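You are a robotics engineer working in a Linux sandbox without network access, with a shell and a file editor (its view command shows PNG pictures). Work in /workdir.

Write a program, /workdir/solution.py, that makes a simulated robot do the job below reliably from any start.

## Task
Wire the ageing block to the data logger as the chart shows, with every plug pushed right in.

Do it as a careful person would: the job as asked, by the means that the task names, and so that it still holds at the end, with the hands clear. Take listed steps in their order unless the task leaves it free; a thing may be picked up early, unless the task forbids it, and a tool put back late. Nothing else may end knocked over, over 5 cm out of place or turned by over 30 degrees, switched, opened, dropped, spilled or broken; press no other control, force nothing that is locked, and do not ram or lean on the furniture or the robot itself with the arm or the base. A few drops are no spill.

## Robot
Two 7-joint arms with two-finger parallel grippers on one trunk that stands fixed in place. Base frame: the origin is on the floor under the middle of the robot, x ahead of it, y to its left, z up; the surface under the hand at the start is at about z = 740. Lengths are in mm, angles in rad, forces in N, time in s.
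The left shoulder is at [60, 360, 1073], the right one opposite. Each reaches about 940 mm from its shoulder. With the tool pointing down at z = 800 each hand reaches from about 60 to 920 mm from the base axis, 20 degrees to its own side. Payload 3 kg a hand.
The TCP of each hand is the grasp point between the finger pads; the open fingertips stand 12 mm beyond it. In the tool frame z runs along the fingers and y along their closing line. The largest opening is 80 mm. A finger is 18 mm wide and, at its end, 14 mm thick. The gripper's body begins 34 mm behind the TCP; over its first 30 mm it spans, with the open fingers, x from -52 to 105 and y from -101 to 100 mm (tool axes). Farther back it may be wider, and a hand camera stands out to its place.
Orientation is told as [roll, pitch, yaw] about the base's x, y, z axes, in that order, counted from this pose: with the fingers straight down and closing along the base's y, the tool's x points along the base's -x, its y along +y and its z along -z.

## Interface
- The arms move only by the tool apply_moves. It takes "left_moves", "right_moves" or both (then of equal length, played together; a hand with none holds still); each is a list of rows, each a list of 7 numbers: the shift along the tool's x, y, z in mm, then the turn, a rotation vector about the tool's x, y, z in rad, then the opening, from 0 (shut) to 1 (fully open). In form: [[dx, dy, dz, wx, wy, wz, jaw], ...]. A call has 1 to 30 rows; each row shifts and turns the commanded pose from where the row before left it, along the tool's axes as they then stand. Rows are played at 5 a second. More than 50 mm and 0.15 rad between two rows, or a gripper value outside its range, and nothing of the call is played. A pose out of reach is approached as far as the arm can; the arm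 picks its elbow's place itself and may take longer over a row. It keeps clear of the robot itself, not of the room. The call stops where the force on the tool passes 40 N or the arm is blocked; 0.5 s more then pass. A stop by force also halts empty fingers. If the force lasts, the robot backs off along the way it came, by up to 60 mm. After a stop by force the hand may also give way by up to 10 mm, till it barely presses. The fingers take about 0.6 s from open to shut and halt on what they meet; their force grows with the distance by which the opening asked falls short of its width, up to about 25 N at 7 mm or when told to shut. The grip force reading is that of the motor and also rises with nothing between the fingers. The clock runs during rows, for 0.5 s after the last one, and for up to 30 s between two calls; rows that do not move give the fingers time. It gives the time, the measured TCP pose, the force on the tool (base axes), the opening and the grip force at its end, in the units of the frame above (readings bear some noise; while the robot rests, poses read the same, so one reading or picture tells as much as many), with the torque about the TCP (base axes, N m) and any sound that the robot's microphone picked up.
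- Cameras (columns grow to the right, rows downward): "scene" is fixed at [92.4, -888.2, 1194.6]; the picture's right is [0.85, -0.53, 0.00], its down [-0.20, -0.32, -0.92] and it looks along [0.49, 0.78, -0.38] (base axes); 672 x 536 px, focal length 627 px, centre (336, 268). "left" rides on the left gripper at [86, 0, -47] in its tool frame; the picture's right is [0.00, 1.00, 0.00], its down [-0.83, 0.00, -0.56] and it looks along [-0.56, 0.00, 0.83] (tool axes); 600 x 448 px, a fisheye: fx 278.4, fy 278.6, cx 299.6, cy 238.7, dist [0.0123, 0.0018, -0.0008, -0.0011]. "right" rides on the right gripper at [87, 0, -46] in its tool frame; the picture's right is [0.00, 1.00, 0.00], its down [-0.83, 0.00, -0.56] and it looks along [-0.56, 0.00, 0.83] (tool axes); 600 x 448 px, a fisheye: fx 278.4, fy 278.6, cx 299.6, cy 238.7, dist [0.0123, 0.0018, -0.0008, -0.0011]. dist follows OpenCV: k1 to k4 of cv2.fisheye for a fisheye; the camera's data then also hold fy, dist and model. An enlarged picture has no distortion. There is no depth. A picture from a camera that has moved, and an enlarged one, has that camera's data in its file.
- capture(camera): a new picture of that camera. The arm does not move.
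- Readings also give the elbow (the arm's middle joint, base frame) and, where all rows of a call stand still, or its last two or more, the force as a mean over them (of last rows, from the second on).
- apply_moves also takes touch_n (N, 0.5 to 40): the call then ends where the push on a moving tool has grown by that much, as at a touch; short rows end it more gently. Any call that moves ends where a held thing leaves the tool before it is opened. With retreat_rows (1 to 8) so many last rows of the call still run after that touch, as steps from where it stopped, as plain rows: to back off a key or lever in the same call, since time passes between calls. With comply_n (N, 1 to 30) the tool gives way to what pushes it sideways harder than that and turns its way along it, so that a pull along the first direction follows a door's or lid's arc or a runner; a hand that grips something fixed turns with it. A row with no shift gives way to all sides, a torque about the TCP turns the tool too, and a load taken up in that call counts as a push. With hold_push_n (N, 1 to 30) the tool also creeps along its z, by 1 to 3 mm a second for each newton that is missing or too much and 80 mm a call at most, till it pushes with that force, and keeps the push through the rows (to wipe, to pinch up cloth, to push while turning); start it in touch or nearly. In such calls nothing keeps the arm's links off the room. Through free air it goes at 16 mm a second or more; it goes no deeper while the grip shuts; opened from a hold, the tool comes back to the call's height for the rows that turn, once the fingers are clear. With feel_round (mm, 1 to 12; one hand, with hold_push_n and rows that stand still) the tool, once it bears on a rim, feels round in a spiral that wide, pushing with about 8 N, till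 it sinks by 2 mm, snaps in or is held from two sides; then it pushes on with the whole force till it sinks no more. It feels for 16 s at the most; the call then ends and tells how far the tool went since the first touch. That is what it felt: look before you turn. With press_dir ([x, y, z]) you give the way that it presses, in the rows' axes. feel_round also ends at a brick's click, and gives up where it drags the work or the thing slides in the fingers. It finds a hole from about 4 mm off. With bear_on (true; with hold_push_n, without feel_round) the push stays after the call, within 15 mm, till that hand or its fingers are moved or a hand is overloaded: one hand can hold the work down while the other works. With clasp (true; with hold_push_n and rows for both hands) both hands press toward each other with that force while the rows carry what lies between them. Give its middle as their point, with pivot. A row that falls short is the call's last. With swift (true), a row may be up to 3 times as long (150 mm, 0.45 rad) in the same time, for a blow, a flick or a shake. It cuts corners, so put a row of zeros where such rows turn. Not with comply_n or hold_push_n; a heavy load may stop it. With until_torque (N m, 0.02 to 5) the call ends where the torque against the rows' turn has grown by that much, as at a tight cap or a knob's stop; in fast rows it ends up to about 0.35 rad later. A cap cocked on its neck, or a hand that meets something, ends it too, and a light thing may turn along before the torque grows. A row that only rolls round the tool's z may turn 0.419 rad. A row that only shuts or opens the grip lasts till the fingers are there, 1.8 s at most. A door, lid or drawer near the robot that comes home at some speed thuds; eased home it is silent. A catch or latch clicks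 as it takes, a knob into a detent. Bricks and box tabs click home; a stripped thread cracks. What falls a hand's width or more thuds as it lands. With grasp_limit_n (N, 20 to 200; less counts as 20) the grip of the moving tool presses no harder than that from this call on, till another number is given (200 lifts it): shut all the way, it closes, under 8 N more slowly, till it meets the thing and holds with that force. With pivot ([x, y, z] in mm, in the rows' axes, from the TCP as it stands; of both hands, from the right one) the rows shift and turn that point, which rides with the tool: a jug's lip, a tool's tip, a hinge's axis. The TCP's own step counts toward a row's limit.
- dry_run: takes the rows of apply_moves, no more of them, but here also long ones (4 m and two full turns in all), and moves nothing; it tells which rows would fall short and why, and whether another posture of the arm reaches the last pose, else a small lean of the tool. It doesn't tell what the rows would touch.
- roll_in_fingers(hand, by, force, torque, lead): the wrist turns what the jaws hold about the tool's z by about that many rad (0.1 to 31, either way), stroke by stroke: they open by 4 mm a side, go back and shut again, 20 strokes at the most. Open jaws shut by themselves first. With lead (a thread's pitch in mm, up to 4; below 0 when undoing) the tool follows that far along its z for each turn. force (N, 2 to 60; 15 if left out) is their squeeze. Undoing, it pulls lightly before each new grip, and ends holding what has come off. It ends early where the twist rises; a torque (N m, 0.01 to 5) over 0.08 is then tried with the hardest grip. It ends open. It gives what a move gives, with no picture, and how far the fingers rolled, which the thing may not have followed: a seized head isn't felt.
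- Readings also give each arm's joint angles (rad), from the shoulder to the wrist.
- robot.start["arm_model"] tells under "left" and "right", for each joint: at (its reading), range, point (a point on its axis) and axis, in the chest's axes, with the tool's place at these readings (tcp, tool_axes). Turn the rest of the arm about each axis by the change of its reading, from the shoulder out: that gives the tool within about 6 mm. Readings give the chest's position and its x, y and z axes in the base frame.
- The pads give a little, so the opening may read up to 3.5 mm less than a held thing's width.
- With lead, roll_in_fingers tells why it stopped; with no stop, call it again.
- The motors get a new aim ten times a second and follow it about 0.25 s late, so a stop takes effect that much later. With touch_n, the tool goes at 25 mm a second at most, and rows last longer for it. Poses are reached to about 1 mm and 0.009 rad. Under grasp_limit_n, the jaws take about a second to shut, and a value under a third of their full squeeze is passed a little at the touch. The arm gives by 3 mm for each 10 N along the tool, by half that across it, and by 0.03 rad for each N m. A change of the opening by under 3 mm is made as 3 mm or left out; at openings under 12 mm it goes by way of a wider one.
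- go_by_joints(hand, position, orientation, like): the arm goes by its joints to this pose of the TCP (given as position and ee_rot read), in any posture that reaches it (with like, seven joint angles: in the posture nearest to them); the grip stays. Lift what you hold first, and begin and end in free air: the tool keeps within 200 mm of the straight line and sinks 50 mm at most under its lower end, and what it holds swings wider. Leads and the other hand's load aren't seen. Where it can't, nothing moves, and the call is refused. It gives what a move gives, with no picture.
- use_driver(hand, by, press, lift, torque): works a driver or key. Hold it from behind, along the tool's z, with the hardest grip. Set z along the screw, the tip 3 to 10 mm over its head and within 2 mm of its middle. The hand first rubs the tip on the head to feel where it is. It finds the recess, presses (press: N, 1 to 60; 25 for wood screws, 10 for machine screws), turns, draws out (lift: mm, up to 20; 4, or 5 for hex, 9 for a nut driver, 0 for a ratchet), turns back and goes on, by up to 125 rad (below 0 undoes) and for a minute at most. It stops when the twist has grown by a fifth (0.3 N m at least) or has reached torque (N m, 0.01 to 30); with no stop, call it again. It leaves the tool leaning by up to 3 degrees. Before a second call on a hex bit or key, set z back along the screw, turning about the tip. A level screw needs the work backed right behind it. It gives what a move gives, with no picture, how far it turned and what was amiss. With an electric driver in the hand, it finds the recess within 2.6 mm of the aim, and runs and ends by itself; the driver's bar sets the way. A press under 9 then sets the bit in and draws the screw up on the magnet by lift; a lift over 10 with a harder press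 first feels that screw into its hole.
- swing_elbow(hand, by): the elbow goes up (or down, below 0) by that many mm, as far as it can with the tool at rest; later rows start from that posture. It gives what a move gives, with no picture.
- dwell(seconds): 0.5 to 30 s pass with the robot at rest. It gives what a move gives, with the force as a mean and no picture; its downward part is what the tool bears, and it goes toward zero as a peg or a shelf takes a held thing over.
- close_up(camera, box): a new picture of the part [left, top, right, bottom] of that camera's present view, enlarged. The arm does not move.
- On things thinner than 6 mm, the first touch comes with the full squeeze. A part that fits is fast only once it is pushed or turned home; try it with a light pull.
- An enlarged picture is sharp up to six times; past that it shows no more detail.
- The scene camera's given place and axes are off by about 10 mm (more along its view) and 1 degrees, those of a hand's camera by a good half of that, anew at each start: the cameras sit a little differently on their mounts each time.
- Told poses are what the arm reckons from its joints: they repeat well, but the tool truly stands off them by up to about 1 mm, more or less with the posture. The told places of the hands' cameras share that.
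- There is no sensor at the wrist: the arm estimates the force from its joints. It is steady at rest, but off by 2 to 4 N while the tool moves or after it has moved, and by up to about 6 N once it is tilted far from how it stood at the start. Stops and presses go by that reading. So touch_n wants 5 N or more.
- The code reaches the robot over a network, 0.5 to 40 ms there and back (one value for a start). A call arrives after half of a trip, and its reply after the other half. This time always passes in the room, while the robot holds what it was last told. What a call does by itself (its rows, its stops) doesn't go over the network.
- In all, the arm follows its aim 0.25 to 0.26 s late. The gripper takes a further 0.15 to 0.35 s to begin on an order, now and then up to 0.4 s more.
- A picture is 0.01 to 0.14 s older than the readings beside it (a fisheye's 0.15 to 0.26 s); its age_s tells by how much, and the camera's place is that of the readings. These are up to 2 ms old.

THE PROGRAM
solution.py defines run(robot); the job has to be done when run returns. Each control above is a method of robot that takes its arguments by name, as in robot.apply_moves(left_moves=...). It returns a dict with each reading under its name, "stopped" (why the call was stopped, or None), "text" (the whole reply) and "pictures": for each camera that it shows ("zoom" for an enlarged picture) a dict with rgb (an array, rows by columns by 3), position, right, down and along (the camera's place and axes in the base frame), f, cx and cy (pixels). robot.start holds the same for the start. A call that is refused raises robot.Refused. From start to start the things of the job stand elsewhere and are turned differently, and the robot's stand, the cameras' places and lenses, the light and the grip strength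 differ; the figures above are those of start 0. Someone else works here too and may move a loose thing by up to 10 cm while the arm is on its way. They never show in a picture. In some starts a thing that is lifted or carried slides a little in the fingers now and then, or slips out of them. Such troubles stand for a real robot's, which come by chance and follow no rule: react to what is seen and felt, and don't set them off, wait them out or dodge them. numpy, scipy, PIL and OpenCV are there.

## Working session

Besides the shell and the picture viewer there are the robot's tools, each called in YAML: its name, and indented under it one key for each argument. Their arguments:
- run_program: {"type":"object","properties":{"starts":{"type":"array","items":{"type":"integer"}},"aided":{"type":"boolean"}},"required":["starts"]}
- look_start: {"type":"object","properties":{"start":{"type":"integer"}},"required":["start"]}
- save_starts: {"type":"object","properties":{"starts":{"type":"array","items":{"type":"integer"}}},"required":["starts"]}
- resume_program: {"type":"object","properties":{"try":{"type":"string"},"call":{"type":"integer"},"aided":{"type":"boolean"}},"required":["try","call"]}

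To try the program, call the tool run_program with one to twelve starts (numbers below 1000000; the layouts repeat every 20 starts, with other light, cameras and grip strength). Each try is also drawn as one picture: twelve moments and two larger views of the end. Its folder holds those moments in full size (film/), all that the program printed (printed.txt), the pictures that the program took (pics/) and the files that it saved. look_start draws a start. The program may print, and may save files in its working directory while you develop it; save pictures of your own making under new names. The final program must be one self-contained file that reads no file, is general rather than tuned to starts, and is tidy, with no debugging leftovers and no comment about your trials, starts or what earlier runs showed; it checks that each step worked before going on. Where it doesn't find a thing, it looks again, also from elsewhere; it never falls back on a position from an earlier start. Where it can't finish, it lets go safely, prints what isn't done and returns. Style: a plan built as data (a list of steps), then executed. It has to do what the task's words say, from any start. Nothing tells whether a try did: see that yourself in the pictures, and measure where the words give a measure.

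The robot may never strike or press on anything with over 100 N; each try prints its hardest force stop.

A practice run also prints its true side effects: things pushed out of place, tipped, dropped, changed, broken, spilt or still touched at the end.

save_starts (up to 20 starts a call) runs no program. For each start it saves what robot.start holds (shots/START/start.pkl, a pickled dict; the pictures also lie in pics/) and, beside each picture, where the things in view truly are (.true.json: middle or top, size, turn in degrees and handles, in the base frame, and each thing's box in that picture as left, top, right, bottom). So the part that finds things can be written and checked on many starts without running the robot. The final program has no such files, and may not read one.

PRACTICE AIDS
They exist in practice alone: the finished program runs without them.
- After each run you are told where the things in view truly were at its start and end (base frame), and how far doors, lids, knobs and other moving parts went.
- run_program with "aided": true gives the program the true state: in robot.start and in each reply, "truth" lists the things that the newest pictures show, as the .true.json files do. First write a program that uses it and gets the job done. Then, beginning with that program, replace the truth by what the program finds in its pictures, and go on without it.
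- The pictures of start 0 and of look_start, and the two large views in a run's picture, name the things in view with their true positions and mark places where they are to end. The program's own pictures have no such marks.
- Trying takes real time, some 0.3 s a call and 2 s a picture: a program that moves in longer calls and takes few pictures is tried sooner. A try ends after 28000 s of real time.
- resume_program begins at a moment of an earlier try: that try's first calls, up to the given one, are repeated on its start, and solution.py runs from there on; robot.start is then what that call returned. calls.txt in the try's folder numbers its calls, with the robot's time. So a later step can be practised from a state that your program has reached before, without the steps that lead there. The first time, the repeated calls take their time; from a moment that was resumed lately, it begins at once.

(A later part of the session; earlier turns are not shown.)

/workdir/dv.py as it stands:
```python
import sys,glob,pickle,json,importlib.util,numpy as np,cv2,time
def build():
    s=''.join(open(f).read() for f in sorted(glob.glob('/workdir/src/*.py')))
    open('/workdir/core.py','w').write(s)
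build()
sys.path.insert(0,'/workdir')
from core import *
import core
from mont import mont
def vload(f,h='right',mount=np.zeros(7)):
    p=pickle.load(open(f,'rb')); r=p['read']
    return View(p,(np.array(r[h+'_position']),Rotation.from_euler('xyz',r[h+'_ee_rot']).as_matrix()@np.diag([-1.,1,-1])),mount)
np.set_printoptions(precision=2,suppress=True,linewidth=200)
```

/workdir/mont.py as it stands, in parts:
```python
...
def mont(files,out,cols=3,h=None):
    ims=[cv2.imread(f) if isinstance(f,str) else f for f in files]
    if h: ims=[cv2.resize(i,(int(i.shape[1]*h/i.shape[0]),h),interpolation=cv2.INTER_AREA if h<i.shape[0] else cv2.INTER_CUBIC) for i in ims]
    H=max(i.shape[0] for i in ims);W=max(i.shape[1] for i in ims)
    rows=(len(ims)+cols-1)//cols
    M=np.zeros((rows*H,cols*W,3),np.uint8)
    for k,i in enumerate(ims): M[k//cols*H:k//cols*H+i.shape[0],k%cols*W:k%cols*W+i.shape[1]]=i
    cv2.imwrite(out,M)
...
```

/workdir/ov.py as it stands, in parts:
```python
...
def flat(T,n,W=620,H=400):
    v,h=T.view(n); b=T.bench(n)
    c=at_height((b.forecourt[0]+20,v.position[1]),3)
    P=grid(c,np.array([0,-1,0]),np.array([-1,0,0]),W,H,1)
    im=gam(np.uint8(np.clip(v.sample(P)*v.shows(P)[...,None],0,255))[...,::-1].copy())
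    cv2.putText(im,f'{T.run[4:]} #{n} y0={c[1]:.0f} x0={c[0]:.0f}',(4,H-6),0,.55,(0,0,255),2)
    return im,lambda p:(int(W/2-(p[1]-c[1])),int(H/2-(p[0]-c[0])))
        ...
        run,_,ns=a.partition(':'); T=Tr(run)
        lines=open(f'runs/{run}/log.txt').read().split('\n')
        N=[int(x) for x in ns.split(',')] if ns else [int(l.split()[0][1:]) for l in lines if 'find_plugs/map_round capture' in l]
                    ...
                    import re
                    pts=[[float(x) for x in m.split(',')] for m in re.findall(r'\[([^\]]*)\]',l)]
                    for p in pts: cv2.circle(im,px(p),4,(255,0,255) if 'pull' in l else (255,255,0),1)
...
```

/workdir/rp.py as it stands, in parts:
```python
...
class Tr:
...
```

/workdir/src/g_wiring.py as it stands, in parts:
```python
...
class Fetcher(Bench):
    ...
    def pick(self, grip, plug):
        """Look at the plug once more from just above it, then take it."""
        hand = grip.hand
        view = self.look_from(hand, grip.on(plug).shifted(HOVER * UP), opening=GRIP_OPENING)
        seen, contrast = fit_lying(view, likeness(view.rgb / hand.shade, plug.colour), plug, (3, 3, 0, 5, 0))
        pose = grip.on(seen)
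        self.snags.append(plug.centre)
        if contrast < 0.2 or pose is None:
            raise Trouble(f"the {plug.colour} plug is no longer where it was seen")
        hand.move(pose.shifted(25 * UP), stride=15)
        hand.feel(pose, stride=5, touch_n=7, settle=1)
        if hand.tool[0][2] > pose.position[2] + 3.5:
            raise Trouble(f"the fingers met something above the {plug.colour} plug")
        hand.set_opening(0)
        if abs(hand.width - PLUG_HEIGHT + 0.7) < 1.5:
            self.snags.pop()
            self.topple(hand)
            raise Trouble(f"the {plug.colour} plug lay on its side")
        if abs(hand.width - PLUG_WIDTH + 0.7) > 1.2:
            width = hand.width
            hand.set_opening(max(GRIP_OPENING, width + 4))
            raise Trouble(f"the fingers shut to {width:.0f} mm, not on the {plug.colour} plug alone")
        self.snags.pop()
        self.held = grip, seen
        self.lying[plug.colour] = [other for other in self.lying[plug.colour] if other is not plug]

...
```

View /workdir/v/m.png

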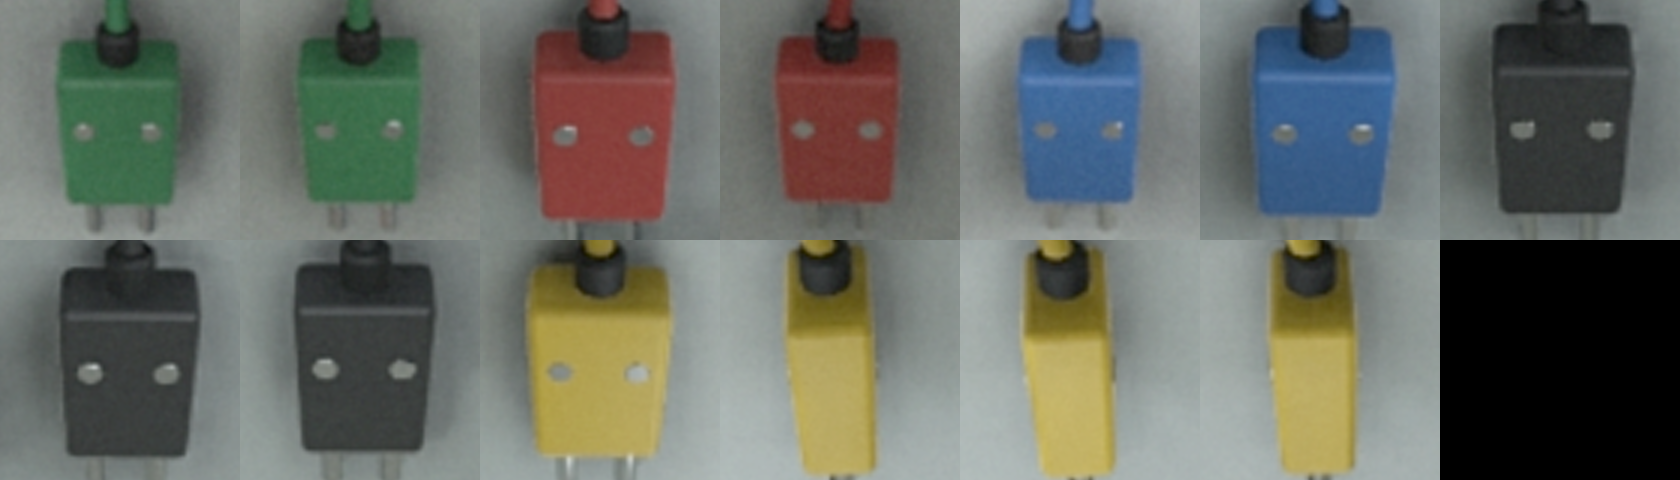

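```bash
cd /workdir; sed -i 's/if contrast < 0.2 or pose is None/if contrast < 0.15 or pose is None/' src/g_wiring.py; python -c "import dv"
```

```text
(no output)
```

run_program:
  starts: [0,1,2,5,7,8]
  aided: true

```text
start 0: the program ran to its end; ended at 980 s after 558 calls; force stops 0; side effects: none; picture: runs/031_start0/film.png
truly, at the start (base frame, mm): red lead middle [504.0, -344.0, 742.0]; red plug middle [645.0, -335.0, 746.0], turned -97.0 degrees; red plug middle [639.0, -384.0, 746.0], turned -97.0 degrees; yellow lead middle [457.0, 398.0, 742.0]; yellow plug middle [597.0, 382.0, 746.0], turned -107.0 degrees; yellow plug middle [583.0, 334.0, 746.0], turned -107.0 degrees; green lead middle [561.0, -12.0, 742.0]; green plug middle [545.0, -156.0, 746.0], turned 151.0 degrees; green plug middle [502.0, -131.0, 746.0], turned 151.0 degrees; blue lead middle [442.0, 282.0, 742.0]; blue plug middle [581.0, 261.0, 746.0], turned -109.0 degrees; blue plug middle [565.0, 214.0, 746.0], turned -109.0 degrees; black lead middle [530.0, -558.0, 742.0]; black plug middle [638.0, -467.0, 746.0], turned -60.0 degrees; black plug middle [663.0, -510.0, 746.0], turned -60.0 degrees; ageing block middle [654.0, 49.0, 800.0], turned -89.0 degrees
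truly, at the end (base frame, mm): red lead middle [510.0, -16.0, 764.0]; red plug middle [579.0, 126.0, 785.0], turned -86.0 degrees; red plug middle [602.0, -155.0, 785.0], turned -86.0 degrees; yellow lead middle [479.0, -22.0, 764.0]; yellow plug middle [599.0, -116.0, 785.0], turned -85.0 degrees; yellow plug middle [581.0, 86.0, 785.0], turned -88.0 degrees; green lead middle [508.0, -98.0, 761.0]; green plug middle [608.0, -235.0, 785.0], turned -86.0 degrees; green plug middle [582.0, 46.0, 785.0], turned -88.0 degrees; blue lead middle [504.0, -140.0, 765.0]; blue plug middle [611.0, -275.0, 785.0], turned -86.0 degrees; blue plug middle [583.0, 6.0, 785.0], turned -89.0 degrees; black lead middle [480.0, -125.0, 766.0]; black plug middle [585.0, -33.0, 785.0], turned -88.0 degrees; black plug middle [605.0, -195.0, 785.0], turned -86.0 degrees
10

start 1: the program ran to its end; ended at 400 s after 231 calls; force stops 1, the hardest at 40 N; side effects: tc green a is still touched; picture: runs/031_start1/film.png
truly, at the start (base frame, mm): red lead middle [716.0, -344.0, 742.0]; red plug middle [854.0, -314.0, 746.0], turned -88.0 degrees; red plug middle [856.0, -364.0, 746.0], turned -88.0 degrees; yellow lead middle [587.0, 423.0, 742.0]; yellow plug middle [725.0, 394.0, 746.0], turned -112.0 degrees; yellow plug middle [706.0, 347.0, 746.0], turned -112.0 degrees; green lead middle [595.0, -128.0, 742.0]; green plug middle [583.0, -269.0, 746.0], turned 165.0 degrees; green plug middle [534.0, -256.0, 746.0], turned 165.0 degrees; blue lead middle [695.0, 302.0, 742.0]; blue plug middle [834.0, 275.0, 746.0], turned -111.0 degrees; blue plug middle [815.0, 228.0, 746.0], turned -112.0 degrees; black lead middle [620.0, -512.0, 742.0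]; black plug middle [754.0, -466.0, 746.0], turned -81.0 degrees; black plug middle [762.0, -515.0, 746.0], turned -81.0 degrees; data logger middle [746.0, -190.0, 790.0], turned -93.0 degrees
truly, at the end (base frame, mm): red lead middle [716.0, -344.0, 742.0]; red plug middle [854.0, -314.0, 746.0], turned -88.0 degrees; red plug middle [856.0, -364.0, 746.0], turned -88.0 degrees; yellow lead middle [587.0, 423.0, 742.0]; yellow plug middle [725.0, 394.0, 746.0], turned -112.0 degrees; yellow plug middle [706.0, 347.0, 746.0], turned -112.0 degrees; green lead middle [592.0, -138.0, 758.0]; green plug middle [518.0, -116.0, 752.0], turned 12.0 degrees; green plug middle [672.0, -227.0, 785.0], turned -92.0 degrees; blue lead middle [695.0, 302.0, 742.0]; blue plug middle [834.0, 275.0, 746.0], turned -111.0 degrees; blue plug middle [815.0, 228.0, 746.0], turned -112.0 degrees; black lead middle [620.0, -512.0, 742.0]; black plug middle [754.0, -466.0, 746.0], turned -81.0 degrees; black plug middle [762.0, -515.0, 746.0], turned -81.0 degrees; data logger middle [747.0, -190.0, 790.0], turned -92.0 degrees
1

start 2: the program ran to its end; ended at 308 s after 168 calls; force stops 0; side effects: none; picture: runs/031_start2/film.png
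truly, at the start (base frame, mm): red lead middle [437.0, -249.0, 742.0]; red plug middle [581.0, -262.0, 746.0], turned -125.0 degrees; red plug middle [552.0, -303.0, 746.0], turned -125.0 degrees; yellow lead middle [635.0, 318.0, 742.0]; yellow plug middle [772.0, 317.0, 746.0], turned -94.0 degrees; yellow plug middle [769.0, 267.0, 746.0], turned -94.0 degrees; green lead middle [524.0, -84.0, 742.0]; green plug middle [506.0, -224.0, 746.0], turned 162.0 degrees; green plug middle [458.0, -209.0, 746.0], turned 162.0 degrees; blue lead middle [470.0, 187.0, 742.0]; blue plug middle [569.0, 287.0, 746.0], turned -55.0 degrees; blue plug middle [598.0, 246.0, 746.0], turned -55.0 degrees; black lead middle [561.0, -359.0, 742.0]; black plug middle [704.0, -354.0, 746.0], turned -105.0 degrees; black plug middle [692.0, -402.0, 746.0], turned -105.0 degrees; ageing block middle [737.0, 106.0, 800.0], turned -81.0 degrees
truly, at the end (base frame, mm): red lead middle [436.0, -250.0, 742.0]; red plug middle [581.0, -263.0, 746.0], turned -124.0 degrees; red plug middle [552.0, -303.0, 746.0], turned -125.0 degrees; yellow lead middle [635.0, 318.0, 742.0]; yellow plug middle [772.0, 317.0, 746.0], turned -94.0 degrees; yellow plug middle [769.0, 267.0, 746.0], turned -94.0 degrees; green lead middle [533.0, -115.0, 761.0]; green plug middle [653.0, -187.0, 785.0], turned -94.0 degrees; green plug middle [448.0, -210.0, 751.0], turned -49.0 degrees; blue lead middle [470.0, 187.0, 742.0]; blue plug middle [569.0, 287.0, 746.0], turned -55.0 degrees; blue plug middle [598.0, 246.0, 746.0], turned -55.0 degrees; black lead middle [561.0, -359.0, 742.0]; black plug middle [704.0, -354.0, 746.0], turned -105.0 degrees; black plug middle [692.0, -402.0, 746.0], turned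 -105.0 degrees; data logger middle [729.0, -152.0, 790.0], turned -94.0 degrees
1

start 5: the program ran to its end; ended at 952 s after 541 calls; force stops 0; side effects: tc yellow a is still touched; picture: runs/031_start5/film.png
truly, at the start (base frame, mm): red lead middle [621.0, -279.0, 742.0]; red plug middle [762.0, -275.0, 746.0], turned -98.0 degrees; red plug middle [755.0, -324.0, 746.0], turned -98.0 degrees; yellow lead middle [482.0, 355.0, 744.0]; yellow plug middle [583.0, 452.0, 746.0], turned -55.0 degrees; yellow plug middle [613.0, 411.0, 746.0], turned -55.0 degrees; green lead middle [554.0, -36.0, 742.0]; green plug middle [492.0, -163.0, 746.0], turned 144.0 degrees; green plug middle [452.0, -133.0, 746.0], turned 144.0 degrees; blue lead middle [440.0, 358.0, 743.0]; blue plug middle [573.0, 312.0, 747.0], turned -119.0 degrees; blue plug middle [552.0, 271.0, 746.0], turned -121.0 degrees; black lead middle [486.0, -324.0, 742.0]; black plug middle [627.0, -321.0, 746.0], turned -99.0 degrees; black plug middle [619.0, -371.0, 746.0], turned -99.0 degrees; ageing block middle [693.0, 152.0, 800.0], turned -93.0 degrees
truly, at the end (base frame, mm): red lead middle [535.0, 118.0, 768.0]; red plug middle [616.0, -62.0, 785.0], turned -101.0 degrees; red plug middle [625.0, 236.0, 785.0], turned -93.0 degrees; yellow lead middle [485.0, 102.0, 781.0]; yellow plug middle [549.0, -18.0, 851.0], turned -98.0 degrees; yellow plug middle [623.0, 195.0, 785.0], turned -93.0 degrees; green lead middle [536.0, 23.0, 764.0]; green plug middle [621.0, 155.0, 785.0], turned -92.0 degrees; green plug middle [597.0, -139.0, 785.0], turned -105.0 degrees; blue lead middle [513.0, -19.0, 764.0]; blue plug middle [587.0, -177.0, 785.0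], turned -105.0 degrees; blue plug middle [619.0, 115.0, 785.0], turned -92.0 degrees; black lead middle [486.0, -325.0, 742.0]; black plug middle [628.0, -321.0, 746.0], turned -98.0 degrees; black plug middle [619.0, -371.0, 746.0], turned -99.0 degrees; data logger middle [678.0, -118.0, 790.0], turned -104.0 degrees
7

start 7: the program ran to its end; ended at 362 s after 231 calls; force stops 0; side effects: none; picture: runs/031_start7/film.png
truly, at the start (base frame, mm): red lead middle [594.0, -300.0, 742.0]; red plug middle [726.0, -249.0, 746.0], turned -79.0 degrees; red plug middle [735.0, -298.0, 746.0], turned -79.0 degrees; yellow lead middle [452.0, 292.0, 740.0]; yellow plug middle [590.0, 322.0, 746.0], turned -88.0 degrees; yellow plug middle [591.0, 272.0, 746.0], turned -88.0 degrees; green lead middle [612.0, 82.0, 742.0]; green plug middle [551.0, -46.0, 746.0], turned 145.0 degrees; green plug middle [510.0, -17.0, 746.0], turned 144.0 degrees; blue lead middle [666.0, 309.0, 748.0]; blue plug middle [797.0, 357.0, 746.0], turned -80.0 degrees; blue plug middle [806.0, 307.0, 746.0], turned -80.0 degrees; black lead middle [728.0, -462.0, 742.0]; black plug middle [828.0, -361.0, 746.0], turned -55.0 degrees; black plug middle [857.0, -402.0, 746.0], turned -55.0 degrees; ageing block middle [729.0, 155.0, 800.0], turned -91.0 degrees
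truly, at the end (base frame, mm): red lead middle [594.0, -300.0, 742.0]; red plug middle [726.0, -249.0, 746.0], turned -79.0 degrees; red plug middle [735.0, -298.0, 746.0], turned -79.0 degrees; yellow lead middle [452.0, 292.0, 740.0]; yellow plug middle [590.0, 322.0, 746.0], turned -88.0 degrees; yellow plug middle [591.0, 272.0, 746.0], turned -88.0 degrees; green lead middle [473.0, -100.0, 687.0]; green plug middle [657.0, -127.0, 785.0], turned -96.0 degrees; blue lead middle [666.0, 309.0, 748.0]; blue plug middle [797.0, 357.0, 746.0], turned -80.0 degrees; blue plug middle [806.0, 307.0, 746.0], turned -80.0 degrees; black lead middle [728.0, -462.0, 742.0]; black plug middle [828.0, -361.0, 746.0], turned -55.0 degrees; black plug middle [857.0, -402.0, 746.0], turned -55.0 degrees
1

start 8: the program ran to its end; ended at 204 s after 107 calls; force stops 0; side effects: none; picture: runs/031_start8/film.png
truly, at the start (base frame, mm): red lead middle [638.0, -279.0, 744.0]; red plug middle [778.0, -246.0, 746.0], turned -91.0 degrees; red plug middle [775.0, -297.0, 746.0], turned -87.0 degrees; yellow lead middle [610.0, 454.0, 742.0]; yellow plug middle [750.0, 463.0, 746.0], turned -96.0 degrees; yellow plug middle [745.0, 414.0, 746.0], turned -96.0 degrees; green lead middle [581.0, 149.0, 742.0]; green plug middle [606.0, 6.0, 746.0], turned -177.0 degrees; green plug middle [557.0, 16.0, 746.0], turned -179.0 degrees; blue lead middle [537.0, 227.0, 743.0]; blue plug middle [672.0, 260.0, 746.0], turned -95.0 degrees; blue plug middle [679.0, 204.0, 747.0], turned -82.0 degrees; black lead middle [565.0, -283.0, 744.0]; black plug middle [698.0, -328.0, 747.0], turned -119.0 degrees; black plug middle [676.0, -369.0, 746.0],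 turned -120.0 degrees; data logger middle [787.0, -101.0, 790.0], turned -88.0 degrees
truly, at the end (base frame, mm): red lead middle [638.0, -279.0, 744.0]; red plug middle [778.0, -246.0, 746.0], turned -91.0 degrees; red plug middle [775.0, -297.0, 746.0], turned -87.0 degrees; yellow lead middle [610.0, 454.0, 742.0]; yellow plug middle [750.0, 463.0, 746.0], turned -96.0 degrees; yellow plug middle [745.0, 414.0, 746.0], turned -96.0 degrees; green lead middle [611.0, 1.0, 761.0]; green plug middle [737.0, 133.0, 785.0], turned -76.0 degrees; green plug middle [729.0, -127.0, 785.0], turned -98.0 degrees; blue lead middle [534.0, 232.0, 742.0]; blue plug middle [672.0, 260.0, 746.0], turned -95.0 degrees; blue plug middle [674.0, 207.0, 746.0], turned -92.0 degrees; black lead middle [565.0, -283.0, 744.0]; black plug middle [698.0, -328.0, 747.0], turned -119.0 degrees; black plug middle [676.0, -369.0, 746.0], turned -120.0 degrees; data logger middle [807.0, -97.0, 790.0], turned -98.0 degrees
2
```

```bash
cd /workdir; grep -h T0 runs/031*/log.txt; ./sm 031
```

```text
T0 00:40:45
T0 00:40:49
T0 00:39:47
T0 00:39:48
T0 00:39:48
T0 00:39:48
--- 031_start0 calls 558 pulls 5 nudges 6 putdowns 6 feels 15 dry- 0
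81:!! connect green 4: the green plug did not find socket 4
159:!! connect green C: the green plug did not find socket C
285:!! connect red 2: the hand no longer gets to socket 2
604:!! connect yellow 1: the hand no longer gets to socket 1
671:!! plugged 12345ABCDE strayed 24 real 1983 cpu 54 01:13:48
--- 031_start1 calls 231 pulls 3 nudges 0 putdowns 3 feels 3 dry- 0
193:#168 insert/push_home l 3 [713.7,47.9,800.4] [0,-17,2] F [-7.6,2.4,2.3] w 21.3 FORCE40
201:!! connect green C: the green plug did not find socket C
228:!! connect green C: the green plug lay on its side
248:!! connect green C: the green plug lay on its side
268:!! connect green C: the green plug lay on its side
269:!! FAILED ('connect','green','C')
270:!! plugged 4 strayed 1 real 746 cpu 30 00:53:15
--- 031_start2 calls 168 pulls 2 nudges 0 putdowns 1 feels 2 dry- 0
89:!! connect green C: the green plug did not find socket C
136:!! connect green C: the green plug lay on its side
156:!! connect green C: the green plug lay on its side
196:!! connect green C: the green plug lay on its side
197:!! FAILED ('connect','green','C')
198:!! plugged 4 strayed 1 real 603 cpu 25 00:49:50
--- 031_start5 calls 541 pulls 1 nudges 4 putdowns 7 feels 19 dry- 0
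182:!! connect blue 5: the blue plug did not find socket 5
252:#213 insert/carry r 30 [515.1,-130.0,865.1] [0,-20,-6] F [-1.9,-0.2,-0.2] w 0.0 stopped in row 25 (right hand): the held thing left the tool; the commanded pose is no
253:!! connect red 2: the right arm stopped: stopped in row 25 (right hand): the held thing left the tool; the commanded pose is now the measured one
467:!! connect yellow 1: the hand no longer gets to socket 1
531:!! connect yellow 1: the hand no longer gets to socket 1
583:!! connect yellow 1: the hand no longer gets to socket 1
634:!! connect yellow 1: the hand no longer gets to socket 1
635:!! FAILED ('connect','yellow','1')
636:!! plugged 245ABCD strayed 26 real 2207 cpu 44 01:16:35
--- 031_start7 calls 231 pulls 0 nudges 0 putdowns 0 feels 1 dry- 0
112:!! connect green C: no loose green plug was found
156:!! connect green C: no loose green plug was found
200:!! connect green C: no loose green plug was found
245:!! connect green C: no loose green plug was found
246:!! FAILED ('connect','green','C')
247:!! plugged 4 strayed 1 real 614 cpu 32 00:50:03
--- 031_start8 calls 107 pulls 0 nudges 1 putdowns 0 feels 2 dry- 0
14:!! calibrate left: the left camera's pictures disagree by 0.7 mm
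116:!! connect blue D: the right arm stopped: it fell short
120:!! connect blue D: the right arm stopped: it fell short
124:!! connect blue D: the right arm stopped: it fell short
128:!! connect blue D: the right arm stopped: it fell short
129:!! FAILED ('connect','blue','D')
130:!! plugged 4C strayed 2 real 426 cpu 23 00:46:54
```

```bash
cd /workdir; for s in 0 1 2 5; do echo "-- $s"; grep -n "held\|> pick\|feel_for_hole\|snap\|^!!\|^== (\|seated" runs/031_start$s/log.txt | sed 's/stopped in row [0-9]* ([a-z]* hand): //; s/, /,/g; s/array//g; s/insert\///; s/ and bears.*//' | awk '/held/{printf " H%s", substr($0,index($0,"held")+4); next} /feel_for/{printf " F%s", ($0~/sank/)?"+":"-"; next} /snap/{printf " SNAP"; next} /pick/{printf "\n%s",$0; next} {printf "\n%s",$0}' | tr -s ' ' | cut -c1-260; echo; done
```

```text
-- 0

30:!! chart: A-red-2,B-yellow-1,C-green-4,D-blue-5,E-black-3
41:== ('connect','green','4')
67: > pick ('left',0.0,20.0) (([ 408.1,-103.2, 746.5]),-123) H [1.1 0.1 1.7] 0 H [0.7 0. 0.9] 0 F-
81:!! connect green 4: the green plug did not find socket 4
98: > pick ('right',0.0,20.0) (([ 486.7,-130.7, 746.5]),-42) H [ 0.2 -0.8 0.5] 0 H [-0.5 -0.8 0.5] 0 F+ SNAP
118:== ('connect','green','C')
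145: > pick ('left',0.0,20.0) (([ 483.5,-249.6, 746.5]),-78) H [0.3 0.4 0.8] 0 H [-1.1 -0.2 0.4] 1 F-
159:!! connect green C: the green plug did not find socket C
180: > pick ('left',0,0) (([ 487. ,-261.8, 746.5]),-92) H [-4.4 0.5 0.9] 0
200: > pick ('left',0.0,20.0) (([ 566.3,-124.8, 746.5]),5) H [-2.9 -0.3 0.5] 0 H [-2.8 0.5 0.3] 0 F+ SNAP
219:== ('connect','red','2')
261: > pick ('right',0.0,20.0) (([ 567. ,-377.6, 746.5]),-5) H [-0.6 -0.6 0. ] 0 H [ 0.3 -0.8 -0. ] 0 F+ H [-0.6 -1.4 -0.1] 0
285:!! connect red 2: the hand no longer gets to socket 2
311: > pick ('right',0.0,20.0) (([ 567.9,-377.8, 746.5]),-4) H [-1.6 -0.7 0.7] 0 H [-1.2 -1.2 0.9] 2 F+ SNAP
330:== ('connect','red','A')
357: > pick ('left',0.0,20.0) (([ 461.8,-322.5, 746.5]),-79) H [ 1.1 -0.6 1. ] 0 H [0.1 0.8 0.8] 0 F+ SNAP
377:== ('connect','blue','D')
382: > pick ('left',0.0,20.0) (([561.1,215.3,746.5]),-19) H [-2.2 -0.1 0.2] 0 H [-2.7 -0. -0.2] 0 F+ SNAP
402:== ('connect','blue','5')
413: > pick ('left',0,0) (([579.1,257.4,746.5]),29) H [-7.7 0.9 0.6] 0
432: > pick ('right',0.0,20.0) (([446.7,244. ,746.5]),54) H [-1.7 -1.7 0.8] 0 H [-1.7 -0.6 0.8] 2 F+ SNAP
451:== ('connect','black','3')
474: > pick ('right',0.0,20.0) (([ 660.5,-511.2, 746.5]),29) H [-0.6 -0.1 0.6] 1 H [-0. -0.6 0.6] 6 F+ H [-0.9 -0.3 1.1] 7 F+ SNAP
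503:== ('connect','black','E')
508: > pick ('right',0.0,20.0) (([ 609.9,-421.9, 746.5]),-44) H [ 0.1 -1.3 0.8] 0 H [ 0.5 -1.3 0.2] 0 F+ SNAP
527:== ('connect','yellow','B')
534: > pick ('left',0.0,20.0) (([578.7,335. ,746.5]),-16) H [-1.2 0. -0.8] 0 H [-1.9 -0. 0.1] 0 F+ SNAP
554:== ('connect','yellow','1')
579: > pick ('left',0.0,20.0) (([589.6,371.9,746.5]),45) H [-1.4 0.8 0.8] 0 H [-1.6 -0.1 0.3] 0 F+ H [-1.3 -0. 0.4] 0
604:!! connect yellow 1: the hand no longer gets to socket 1
631: > pick ('left',0.0,20.0) (([590.2,371.2,746.5]),45) H [-1.9 0.1 0.3] 1 H [-1.6 0.1 0.3] 0 F+ SNAP
652:== ('inspect',)
655: seated A red -0.2 0.23
656: seated B yellow -0.07 0.21
657: seated C green -0.72 0.3
658: seated D blue -0.09 0.23
659: seated E black -0.42 0.21
663: seated 1 yellow -0.04 0.31
664: seated 2 red 0.73 0.38
665: seated 3 black 0.2 0.33
666: seated 4 green -0.23 0.46
667: seated 5 blue -0.23 0.28
669:== ('withdraw',)
671:!! plugged 12345ABCDE strayed 24 real 1983 cpu 54 01:13:48

-- 1

30:!! chart: A-red-2,B-yellow-1,C-green-4,D-blue-5,E-black-3
41:== ('connect','green','4')
51: > pick ('left',0,0) (([ 535.7,-251.9, 746.5]),-105) H [-5.2 -0.5 0.6] 1
128: > pick ('right',0.0,20.0) (([581. ,-78.6,746.5]),10) H [-1.1 0.2 -0.1] -1 H [-1. -0.2 -0.1] -1 F+ SNAP
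148:== ('connect','green','C')
158: > pick ('right',180,20.0) (([ 589.1,-319.3, 746.5]),-84) H [-7.4 -0.4 0.1] 0
178: > pick ('left',0.0,20.0) (([563.6,-46.1,746.5]),-9) H [-1.3 0.1 4. ] -18 H [-1.4 -0.3 4.4] -18 F+ H [-1.9 -0.3 3.9] -20 F-
201:!! connect green C: the green plug did not find socket C
219: > pick ('left',0.0,20.0) (([ 519.7,-108.1, 746.5]),-80)
228:!! connect green C: the green plug lay on its side
239: > pick ('left',0.0,20.0) (([ 513.6,-109.3, 746.5]),-82)
248:!! connect green C: the green plug lay on its side
259: > pick ('left',0.0,20.0) (([ 531.6,-107.1, 746.5]),-75)
268:!! connect green C: the green plug lay on its side
269:!! FAILED ('connect','green','C')
270:!! plugged 4 strayed 1 real 746 cpu 30 00:53:15

-- 2

32:!! chart: A-red-2,B-yellow-1,C-green-4,D-blue-5,E-black-3
43:== ('connect','green','4')
49: > pick ('left',0.0,20.0) (([ 506.8,-219.3, 746.5]),-107) H [1.3 0.7 0.5] 0 H [1.9 0.4 0.3] 0 F+ SNAP
68:== ('connect','green','C')
75: > pick ('left',0.0,20.0) (([ 459.2,-205.1, 746.5]),-106) H [-0.2 0.4 0.8] 0 H [ 1.8 0.5 -0.4] 0 F-
89:!! connect green C: the green plug did not find socket C
127: > pick ('left',0.0,20.0) (([ 502.3,-209.8, 746.5]),-137)
136:!! connect green C: the green plug lay on its side
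147: > pick ('left',0.0,20.0) (([ 501.2,-211.9, 746.5]),-134)
156:!! connect green C: the green plug lay on its side
187: > pick ('left',0.0,20.0) (([ 447.1,-189.4, 746.5]),-166)
196:!! connect green C: the green plug lay on its side
197:!! FAILED ('connect','green','C')
198:!! plugged 4 strayed 1 real 603 cpu 25 00:49:50

-- 5

30:!! chart: A-red-2,B-yellow-1,C-green-4,D-blue-5,E-black-3
41:== ('connect','green','4')
47: > pick ('left',0.0,20.0) (([ 454.5,-129.9, 746.5]),-127) H [ 0.1 -0.6 -0.5] 0 H [ 0.9 -0. -1.1] 1 F+ SNAP
67:== ('connect','green','C')
79: > pick ('right',180,20.0) (([ 495.2,-163.6, 746.5]),-98) H [-8.6 0.3 0.3] 0
98: > pick ('left',0.0,20.0) (([ 460.8,-232.5, 746.5]),-71) H [-0.5 0.3 -0.2] 0 H [-0. 0.2 -0.7] 0 F+ SNAP
118:== ('connect','blue','D')
123: > pick ('left',0.0,20.0) (([548.1,272.6,746.5]),-30) H [-1.8 0.2 0.4] 0 H [-1.2 0.2 0.5] 0 F+ SNAP
143:== ('connect','blue','5')
148: > pick ('left',0.0,20.0) (([572.2,309.5,746.5]),18) H [0.4 0.6 0.5] 0 H [-0. 0.6 0.1] 0 F+ H [0.3 0.2 0.1] 1 F+ H [0.3 0.2 0.6] 11 F-
182:!! connect blue 5: the blue plug did not find socket 5
220: > pick ('right',0.0,20.0) (([534.8,312.9,746.5]),45) H [-1.8 -1.6 0.5] 0 H [-2. -0.8 -1. ] 1 F+ SNAP
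239:== ('connect','red','2')
244: > pick ('right',0.0,20.0) (([ 751.7,-323.4, 746.5]),-9) H [-2.6 -0.5 0.7] 0 H thing left the tool; the commanded pose is now the measured one H thing left the tool; the commanded pose is now the measured one
269: > pick ('right',0,0) (([ 756.2,-272.9, 746.5]),-15) H [-6.6 -0.3 0.5] 0
287: > pick ('right',0.0,20.0) (([ 439.7,-106.8, 746.5]),0) H [-0.3 -0.1 1.1] -2 H [ 0. -0.7 1.4] -2 F+ H [-0.8 -0.4 0.9] -1 F+ H [0.1 0.1 1.5] 3 F+ H [-0.7 -0.8 1.5] 3 F+ H [-0.6 -0.9 1.6] 3 F+ SNAP
356:== ('connect','red','A')
365: > pick ('left',0,0) (([ 500.2,-280.4, 746.5]),-65) H [-6.5 0.5 1.2] 0
383: > pick ('left',0.0,20.0) (([415.8,-40.2,746.5]),-71) H [-2.3 0.3 0.5] 0 H [-1.6 -0.4 0.1] 0 F+ SNAP
402:== ('connect','yellow','B')
407: > pick ('left',0.0,20.0) (([608.9,408.9,746.5]),36) H [ 0.7 -0. 1.4] 0 H [-0.2 -0. 1.5] 0 F+ SNAP
427:== ('connect','yellow','1')
443: > pick ('left',0.0,20.0) (([579.4,449.6,746.5]),36) H [-0.2 0.5 1.5] 0 H [-0.8 0.2 1.3] 0 F+ H [-1.1 0.7 1.4] 0
467:!! connect yellow 1: the hand no longer gets to socket 1
494: > pick ('left',0.0,20.0) (([579.7,448.3,746.5]),40) H [ 0.4 0.3 -0.5] 0 H [-0.5 -0.3 -0.3] 0 F+ H [-0.1 -0.3 0.2] 2 F+ H [-1. 0.2 1.1] 3
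531:!! connect yellow 1: the hand no longer gets to socket 1
559: > pick ('left',0.0,20.0) (([579.1,448.7,746.5]),42) H [-0.1 0. 0.7] 0 H [-0.1 0.3 -0.2] 5 F+ H [-0.4 -0.2 0.5] 10
583:!! connect yellow 1: the hand no longer gets to socket 1
610: > pick ('left',0.0,20.0) (([580.3,448.2,746.5]),48) H [ 0.4 -0.4 -0.5] 0 H [ 0.3 0.2 -3.3] 14 F+ H [-0.5 0. -3.9] 9
634:!! connect yellow 1: the hand no longer gets to socket 1
635:!! FAILED ('connect','yellow','1')
636:!! plugged 245ABCD strayed 26 real 2207 cpu 44 01:16:35
```

```bash
cd /workdir; ./lg 031_start0 67 82 210 | grep -v "pick\|held"; echo; ./lg 031_start0 153 160 210; echo; ./lg 031_start2 83 90 210; echo;  ./lg 031_start0 270 286; echo; ./lg 031_start5 452 468;  ./lg 031_start5 160 182
```

```text
#65 connect/fetch capture left
#66 insert/carry l 22 [550.8,-201.7,864.8] [0,-20,-11] F [1.4,-1.2,0.3] w 21.3  
#67 connect/insert capture left
#68 connect/insert l 14 [588.5,-209.1,794.7] [0,-19,-11] F [1.3,-1.1,0.9] w 21.3  
#69 insert/feel_for_hole l 2 [609.1,-215.1,792.7] [1,-18,-11] F [-3.0,-2.8,-0.3] w 21.3  
#70 connect/insert l 6 [581.5,-206.9,792.1] [0,-18,-11] F [2.7,-0.2,1.4] w 21.3  
!! connect green 4: the green plug did not find socket 4
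#71 attempt/recover l 2 [562.2,-202.7,792.4] [0,-18,-11] F [2.7,-0.4,0.7] w 21.3  

#132 insert/carry l 19 [510.1,46.3,865.7] [0,-20,1] F [0.9,-1.1,1.1] w 21.3  
#133 connect/insert capture left
  > held [-1.1 -0.2  0.4] 1
#134 connect/insert l 14 [549.3,46.0,795.2] [0,-19,1] F [0.0,-1.6,1.4] w 21.3  
#135 insert/feel_for_hole l 2 [566.7,46.9,793.8] [0,-17,2] F [-5.2,-1.4,-2.1] w 21.3  
#136 connect/insert l 7 [539.6,47.3,796.8] [0,-18,2] F [1.7,-0.9,1.5] w 21.3  
!! connect green C: the green plug did not find socket C
#137 attempt/recover l 3 [518.8,46.5,796.7] [0,-18,2] F [1.7,-0.2,0.5] w 21.3  

#71 insert/carry l 23 [592.9,83.8,864.0] [0,-20,9] F [-0.1,1.6,-1.0] w 21.1  
#72 connect/insert capture left
  > held [ 1.8  0.5 -0.4] 0
#73 connect/insert l 14 [631.9,88.0,794.5] [0,-19,10] F [-2.1,0.5,-0.5] w 21.1  
#74 insert/feel_for_hole l 2 [650.9,91.1,794.1] [0,-18,10] F [-10.7,1.8,3.9] w 21.1  
#75 connect/insert l 7 [623.9,86.4,793.7] [0,-18,10] F [-3.2,0.5,0.2] w 21.1  
!! connect green C: the green plug did not find socket C
#76 attempt/recover l 3 [603.7,82.6,794.3] [0,-18,10] F [-1.1,-0.7,0.1] w 21.1  

#232 connect/insert capture right
  > held [ 0.3 -0.8 -0. ] 0
#233 connect/insert r 14 [564.4,-150.1,795.0] [0,-19,2] F [0.7,0.3,0.7] w 21.3  
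#234 insert/feel_for_hole r 2 [581.8,-150.8,796.2] [0,-18,3] F [0.2,0.2,0.2] w 21.3 it sank and bears again,or is held from two sides 
#235 insert/push_home r 3 [581.8,-150.7,796.3] [0,-18,3] F [-10.1,-2.6,1.6] w 21.3  
#236 insert/push_home r 3 [585.5,-148.4,795.9] [0,-18,3] F [-9.2,1.5,-1.8] w 21.3  
#237 insert/push_home r 3 [588.2,-148.3,796.0] [0,-18,3] F [-10.8,3.1,-1.9] w 21.3  
#238 insert/push_home r 3 [591.0,-148.4,795.7] [0,-18,3] F [-10.7,3.9,-1.4] w 21.3  
#239 insert/push_home r 3 [593.9,-150.3,795.7] [0,-18,3] F [-8.2,4.5,-4.2] w 21.3  
#240 insert/push_home r 2 [595.4,-149.6,795.9] [0,-18,3] F [-9.1,4.1,-4.8] w 21.3  
#241 insert/push_home r 2 [597.4,-150.0,795.7] [0,-18,3] F [-11.9,3.8,-4.3] w 21.3  
#242 connect/insert r 6 [573.1,-154.5,797.5] [0,-19,3] F [2.1,-0.4,-0.7] w 21.3  
#243 insert/carry r 7 [527.7,-152.3,865.7] [0,-20,2] F [1.7,-0.5,-0.4] w 21.3  
#244 connect/insert capture right
  > held [-0.6 -1.4 -0.1] 0
!! connect red 2: the hand no longer gets to socket 2
#245 attempt/recover r 2 [507.1,-153.2,865.5] [0,-20,2] F [2.1,0.1,0.6] w 21.3  

#384 connect/insert capture left
  > held [-0.8  0.2  1.3] 0
#385 connect/insert l 14 [577.8,-12.9,795.6] [0,-19,-7] F [-3.1,0.8,-2.1] w 21.2  
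#386 insert/feel_for_hole l 2 [595.7,-14.9,795.0] [0,-18,-8] F [-1.3,-0.8,-0.8] w 21.2 it sank and bears again,or is held from two sides 
#387 insert/push_home l 3 [595.7,-15.0,795.1] [0,-18,-7] F [-11.1,3.1,1.1] w 21.2  
#388 insert/push_home l 3 [600.0,-14.8,794.5] [0,-18,-7] F [-13.0,5.9,1.0] w 21.2  
#389 insert/push_home l 3 [603.5,-14.5,794.0] [0,-18,-7] F [-14.2,7.3,-0.2] w 21.2  
#390 insert/push_home l 2 [606.0,-14.9,793.6] [0,-18,-8] F [-12.8,8.0,-3.1] w 21.2  
#391 insert/push_home l 2 [608.0,-14.8,793.6] [0,-18,-8] F [-11.8,8.2,-3.6] w 21.2  
#392 insert/push_home l 2 [609.6,-15.5,793.9] [0,-18,-8] F [-9.9,8.4,-4.5] w 21.2  
#393 insert/push_home l 2 [611.7,-16.5,793.7] [0,-18,-8] F [-11.8,10.0,-4.3] w 21.2  
#394 connect/insert l 7 [584.0,-16.7,797.0] [-1,-19,-7] F [-0.2,0.1,-1.3] w 21.2  
#395 insert/carry l 7 [540.5,-9.1,866.1] [0,-20,-7] F [0.0,-0.1,-2.0] w 21.2  
#396 connect/insert capture left
  > held [-1.1  0.7  1.4] 0
!! connect yellow 1: the hand no longer gets to socket 1
#397 attempt/recover l 2 [521.1,-7.0,866.3] [0,-20,-7] F [-0.1,-1.1,0.0] w 21.2  
#134 insert/feel_for_hole l 2 [575.8,-166.8,796.2] [0,-18,-5] F [-3.4,-1.8,-0.7] w 20.9 it sank and bears again,or is held from two sides 
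#135 insert/push_home l 3 [575.8,-166.9,796.3] [0,-17,-5] F [-12.7,3.8,1.2] w 20.9  
#136 insert/push_home l 3 [577.7,-168.0,796.0] [0,-17,-5] F [-15.6,3.5,1.2] w 20.9  
#137 insert/push_home l 3 [581.0,-169.1,795.6] [0,-18,-5] F [-17.1,0.7,0.0] w 20.9  
#138 insert/push_home l 3 [582.5,-169.9,795.4] [0,-17,-5] F [-18.8,-3.0,-2.6] w 20.9  
#139 connect/insert l 7 [561.3,-163.9,796.3] [0,-18,-5] F [0.4,0.2,-0.4] w 20.9  
#140 insert/carry l 7 [524.4,-162.4,865.7] [0,-20,-4] F [1.1,1.3,-0.7] w 20.9  
#141 connect/insert capture left
  > held [0.3 0.2 0.1] 1
#142 connect/insert l 13 [558.9,-163.7,794.7] [0,-15,-5] F [-1.6,-1.2,-1.7] w 20.9  
#143 insert/feel_for_hole l 2 [573.6,-165.9,796.9] [0,-15,-5] F [-2.8,1.3,-1.4] w 20.9 it sank and bears again,or is held from two sides 
#144 insert/push_home l 3 [573.6,-165.9,797.0] [0,-15,-5] F [-11.8,6.6,1.4] w 20.9  
#145 insert/push_home l 3 [575.2,-167.2,796.9] [0,-15,-5] F [-17.4,6.7,1.6] w 20.9  
#146 insert/push_home l 3 [579.2,-168.8,796.0] [0,-15,-5] F [-16.8,-1.5,-0.6] w 21.2  
#147 insert/push_home l 3 [580.8,-169.5,795.9] [0,-15,-5] F [-17.5,-5.7,-2.1] w 21.2  
#148 connect/insert l 6 [559.2,-162.9,797.1] [0,-15,-5] F [-0.7,-0.6,-1.0] w 21.2  
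#149 insert/carry l 7 [523.1,-160.7,865.0] [0,-20,-4] F [-1.7,-0.7,0.8] w 21.2  
#150 connect/insert capture left
  > held [0.3 0.2 0.6] 11
#151 connect/insert l 13 [558.3,-162.1,795.3] [0,-22,-5] F [0.0,-2.1,-0.5] w 21.2  
#152 insert/feel_for_hole l 2 [567.3,-165.0,788.2] [1,-21,-6] F [-12.8,0.7,2.0] w 21.2  
#153 connect/insert l 6 [542.7,-160.9,786.9] [0,-21,-5] F [1.5,0.3,0.0] w 21.2  
!! connect blue 5: the blue plug did not find socket 5
```

```bash
cd /workdir; python - <<'E'
from rp import *
for run,ns in(('031_start0',(69,135,234)),('031_start2',(74,))):
    T=Tr(run)
    for n in ns: print(run,n,[l for l in T.R[n][2]['text'].split('\n') if not l.startswith(('left_','right_','chest'))], [k for k in T.R[n][2] if not k.startswith(('left_','right_','chest'))])
E
./lg 031_start8 100 120 260; ./lg 031_start7 41 70 140 | grep -v dry
```

```text
031_start0 69 ['time_s: 142.7', "left joints allow a turn about the tool's z of: [4.712, -0.873]", 'the left tool went since the first touch: [9.3, -3.6, -1.9]'] ['stopped', 'text', 'time_s', "left joints allow a turn about the tool's z of", 'the left tool went since the first touch', 'truth', 'pictures']
031_start0 135 ['time_s: 275.5', "left joints allow a turn about the tool's z of: [5.236, -0.524]", 'the left tool went since the first touch: [6.5, -0.2, -1.3]'] ['stopped', 'text', 'time_s', "left joints allow a turn about the tool's z of", 'the left tool went since the first touch', 'truth', 'pictures']
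031_start0 234 ['time_s: 453.9', "right joints allow a turn about the tool's z of: [0.698, -5.061]", 'the right tool went since the first touch: [6.0, -1.9, 0.7]', 'stopped in row 2 (right hand): it sank and bears again, or is held from two sides; the commanded pose is now the measured one'] ['stopped', 'text', 'time_s', "right joints allow a turn about the tool's z of", 'the right tool went since the first touch', 'stopped in row 2 (right hand)', 'truth', 'pictures']
031_start2 74 ['time_s: 149.4', "left joints allow a turn about the tool's z of: [5.061, -2.094]", 'the left tool went since the first touch: [8.7, 1.1, -1.2]'] ['stopped', 'text', 'time_s', "left joints allow a turn about the tool's z of", 'the left tool went since the first touch', 'truth', 'pictures']
#86 insert/push_home l 3 [701.9,-145.6,794.9] [0,-17,3] F [-19.1,4.0,3.2] w 21.4  
#87 insert/push_home l 3 [706.5,-145.3,794.9] [0,-17,2] F [-15.2,1.1,1.0] w 21.2  ['heard: snap']
#88 insert/let_go l 2 [706.6,-145.4,794.8] [0,-17,2] F [-16.2,2.2,2.9] w 21.2  
#89 let_go/set_opening l 5 [711.9,-143.9,795.0] [0,-18,2] F [-0.2,-0.7,-0.2] w 27.1  
#90 insert/let_go l 4 [703.7,-144.0,835.0] [0,-18,2] F [-0.9,-0.1,-1.0] w 27.1  
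== checkpoint 2 call 90
== ('connect','blue','D')
  > nudge 
#91 relocate/park l 19 [371.6,471.8,1017.8] [0,0,0] F [-1.0,-0.2,-0.5] w 27.1  
#92 nudge/relocate r 14 [595.5,-108.0,889.8] [0,-38,2] F [0.2,-1.9,-0.5] w 80.0  
#93 nudge/relocate capture right
#94 make_room/nudge r 7 [704.5,-27.0,904.1] [1,12,3] F [0.2,-2.2,0.5] w 0.0  
#95 make_room/nudge r 8 [704.8,-25.5,826.4] [0,12,3] F [0.4,-1.5,2.5] w 0.0  
#96 make_room/nudge r 13 [744.1,-17.1,836.7] [0,12,3] F [-16.6,8.0,7.2] w 0.0  
#97 make_room/nudge r 5 [738.5,-24.7,902.8] [0,12,3] F [0.6,-1.4,-0.6] w 0.0  
#98 nudge/relocate r 9 [737.1,-25.3,903.2] [0,11,3] F [-0.1,-1.6,0.3] w 0.0  ['right hand out of reach,approached as far as the arm can: row 1 (row 1: joint 4 at its end (1 is at the shoulder); short by 22.0 mm and 0.105 rad)']
!! connect blue D: the right arm stopped: it fell short
#99 attempt/recover l 1 [372.3,471.6,1017.7] [0,0,0] F [-1.4,0.1,0.6] w 27.1  
#100 attempt/recover r 1 [737.2,-25.3,904.9] [0,11,3] F [0.6,0.0,0.0] w 0.0  
#101 withdraw/park r 15 [736.3,-27.1,905.9] [0,12,3] F [0.3,-0.8,0.0] w 0.0  ['right hand out of reach,approached as far as the arm can: row 1 (row 1: joint 4 at its end (1 is at the shoulder); short by 38.0 mm and 0.017 rad)']
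!! connect blue D: the right arm stopped: it fell short
#39 survey_leads/map_round l 14 [553.4,33.1,973.5] [0,15,0] F [0.1,0.5,1.0] w 80.0  
#40 survey_leads/map_round capture left
[('connect','green','4'),('connect','green','C'),('connect','yellow','B'),('connect','yellow','1'),('connect','blue','D'),('connect','blue',
== checkpoint 0 call 40
== ('connect','green','4')
#41 manages/park l 12 [369.5,470.1,1019.9] [0,0,0] F [0.4,-1.2,0.5] w 80.0  
#43 find_plugs/map_round r 14 [566.2,-42.1,973.1] [0,15,0] F [-0.1,-0.4,-1.4] w 80.0  
#44 find_plugs/map_round capture right
#45 manages/park r 12 [369.9,-470.2,1020.4] [0,0,0] F [-0.2,0.3,-1.2] w 80.0  
  > pick ('left',0.0,20.0) (([553.6,-42.7,746.5]),-126)
#47 fetch/pick l 20 [557.5,-36.5,839.5] [0,-20,-126] F [0.2,0.8,0.7] w 29.3  
#48 fetch/pick capture left
#49 fetch/pick l 4 [556.5,-35.7,781.1] [0,-20,-125] F [1.0,0.8,1.9] w 29.3  
#50 fetch/pick l 6 [556.8,-34.6,756.4] [0,-20,-125] F [-1.0,-0.1,1.6] w 29.3  
#51 pick/set_opening l 5 [556.8,-34.7,756.5] [0,-20,-125] F [-0.9,-0.3,2.2] w 21.2  
#52 connect/fetch capture left
  > held [ 0.3  1.1 -0. ] 0
#53 insert/carry l 23 [585.8,-120.0,865.5] [0,-20,-6] F [0.6,-2.8,-1.9] w 21.2  
#54 connect/insert capture left
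  > held [-0.1  0.3 -0.2] 0
#55 connect/insert l 14 [623.5,-122.6,794.7] [0,-19,-6] F [0.4,-1.0,0.3] w 21.2  
#56 insert/feel_for_hole l 2 [639.1,-124.0,796.2] [1,-18,-6] F [-0.9,-0.6,0.9] w 21.2 it sank and bears again,or is held from two sides 
#57 insert/push_home l 3 [639.2,-124.1,796.2] [1,-18,-6] F [-13.0,6.6,4.2] w 21.2  
#58 insert/push_home l 3 [641.9,-125.7,795.3] [0,-18,-6] F [-14.2,5.1,1.8] w 21.2  
#59 insert/push_home l 3 [646.7,-125.6,795.2] [0,-18,-6] F [-9.4,0.2,-1.0] w 21.2  ['heard: snap']
#60 insert/let_go l 2 [646.7,-125.8,795.2] [0,-18,-6] F [-10.6,1.2,-0.7] w 21.2  
#61 let_go/set_opening l 5 [650.7,-125.4,796.0] [0,-19,-6] F [0.6,-0.3,-0.7] w 27.3  
#62 insert/let_go l 4 [643.3,-124.2,835.7] [0,-19,-6] F [-0.8,-0.9,-1.4] w 27.3  
```

```bash
cd /workdir; cat > ov2.py <<'E'
"""ov2.py run:from-to ... : maps with marks, skipping duplicates"""
from ov import *
import re
ims=[]
for a in sys.argv[1:]:
    run,_,rg=a.partition(':'); T=Tr(run); lo,hi=map(int,rg.split('-'))
    lines=open(f'runs/{run}/log.txt').read().split('\n')
    for i,l in enumerate(lines):
        if 'find_plugs/map_round capture' in l and lo<=int(l.split()[0][1:])<=hi:
            n=int(l.split()[0][1:]); im,px=flat(T,n,560,380); txt=''
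            for l in lines[i+1:]:
                if 'find_plugs/map_round capture' in l: break
                if l.startswith('  > ') and 'held' not in l and 'expect' not in l:
                    pts=[[float(x) for x in m.replace(',',' ').split()] for m in re.findall(r'\[([^\]]*)\]',l)]; txt+=' '+l.split()[1]
                    for p in pts: cv2.circle(im,px(p),5,(255,0,255) if 'pull' in l else (255,255,0) if 'pick' in l else (0,0,0),2)
                    if len(pts)>1: cv2.line(im,px(pts[0]),px(pts[1]),(255,0,255),1)
            cv2.putText(im,txt,(4,355),0,.55,(0,255,255),2)
            ims.append(im)
mont(ims[:16],'v/m.png',4 if len(ims)>6 else 3,300 if len(ims)>6 else 0)
E
python ov2.py 031_start1:30-231 031_start2:30-170
```

```text
(no output)
```

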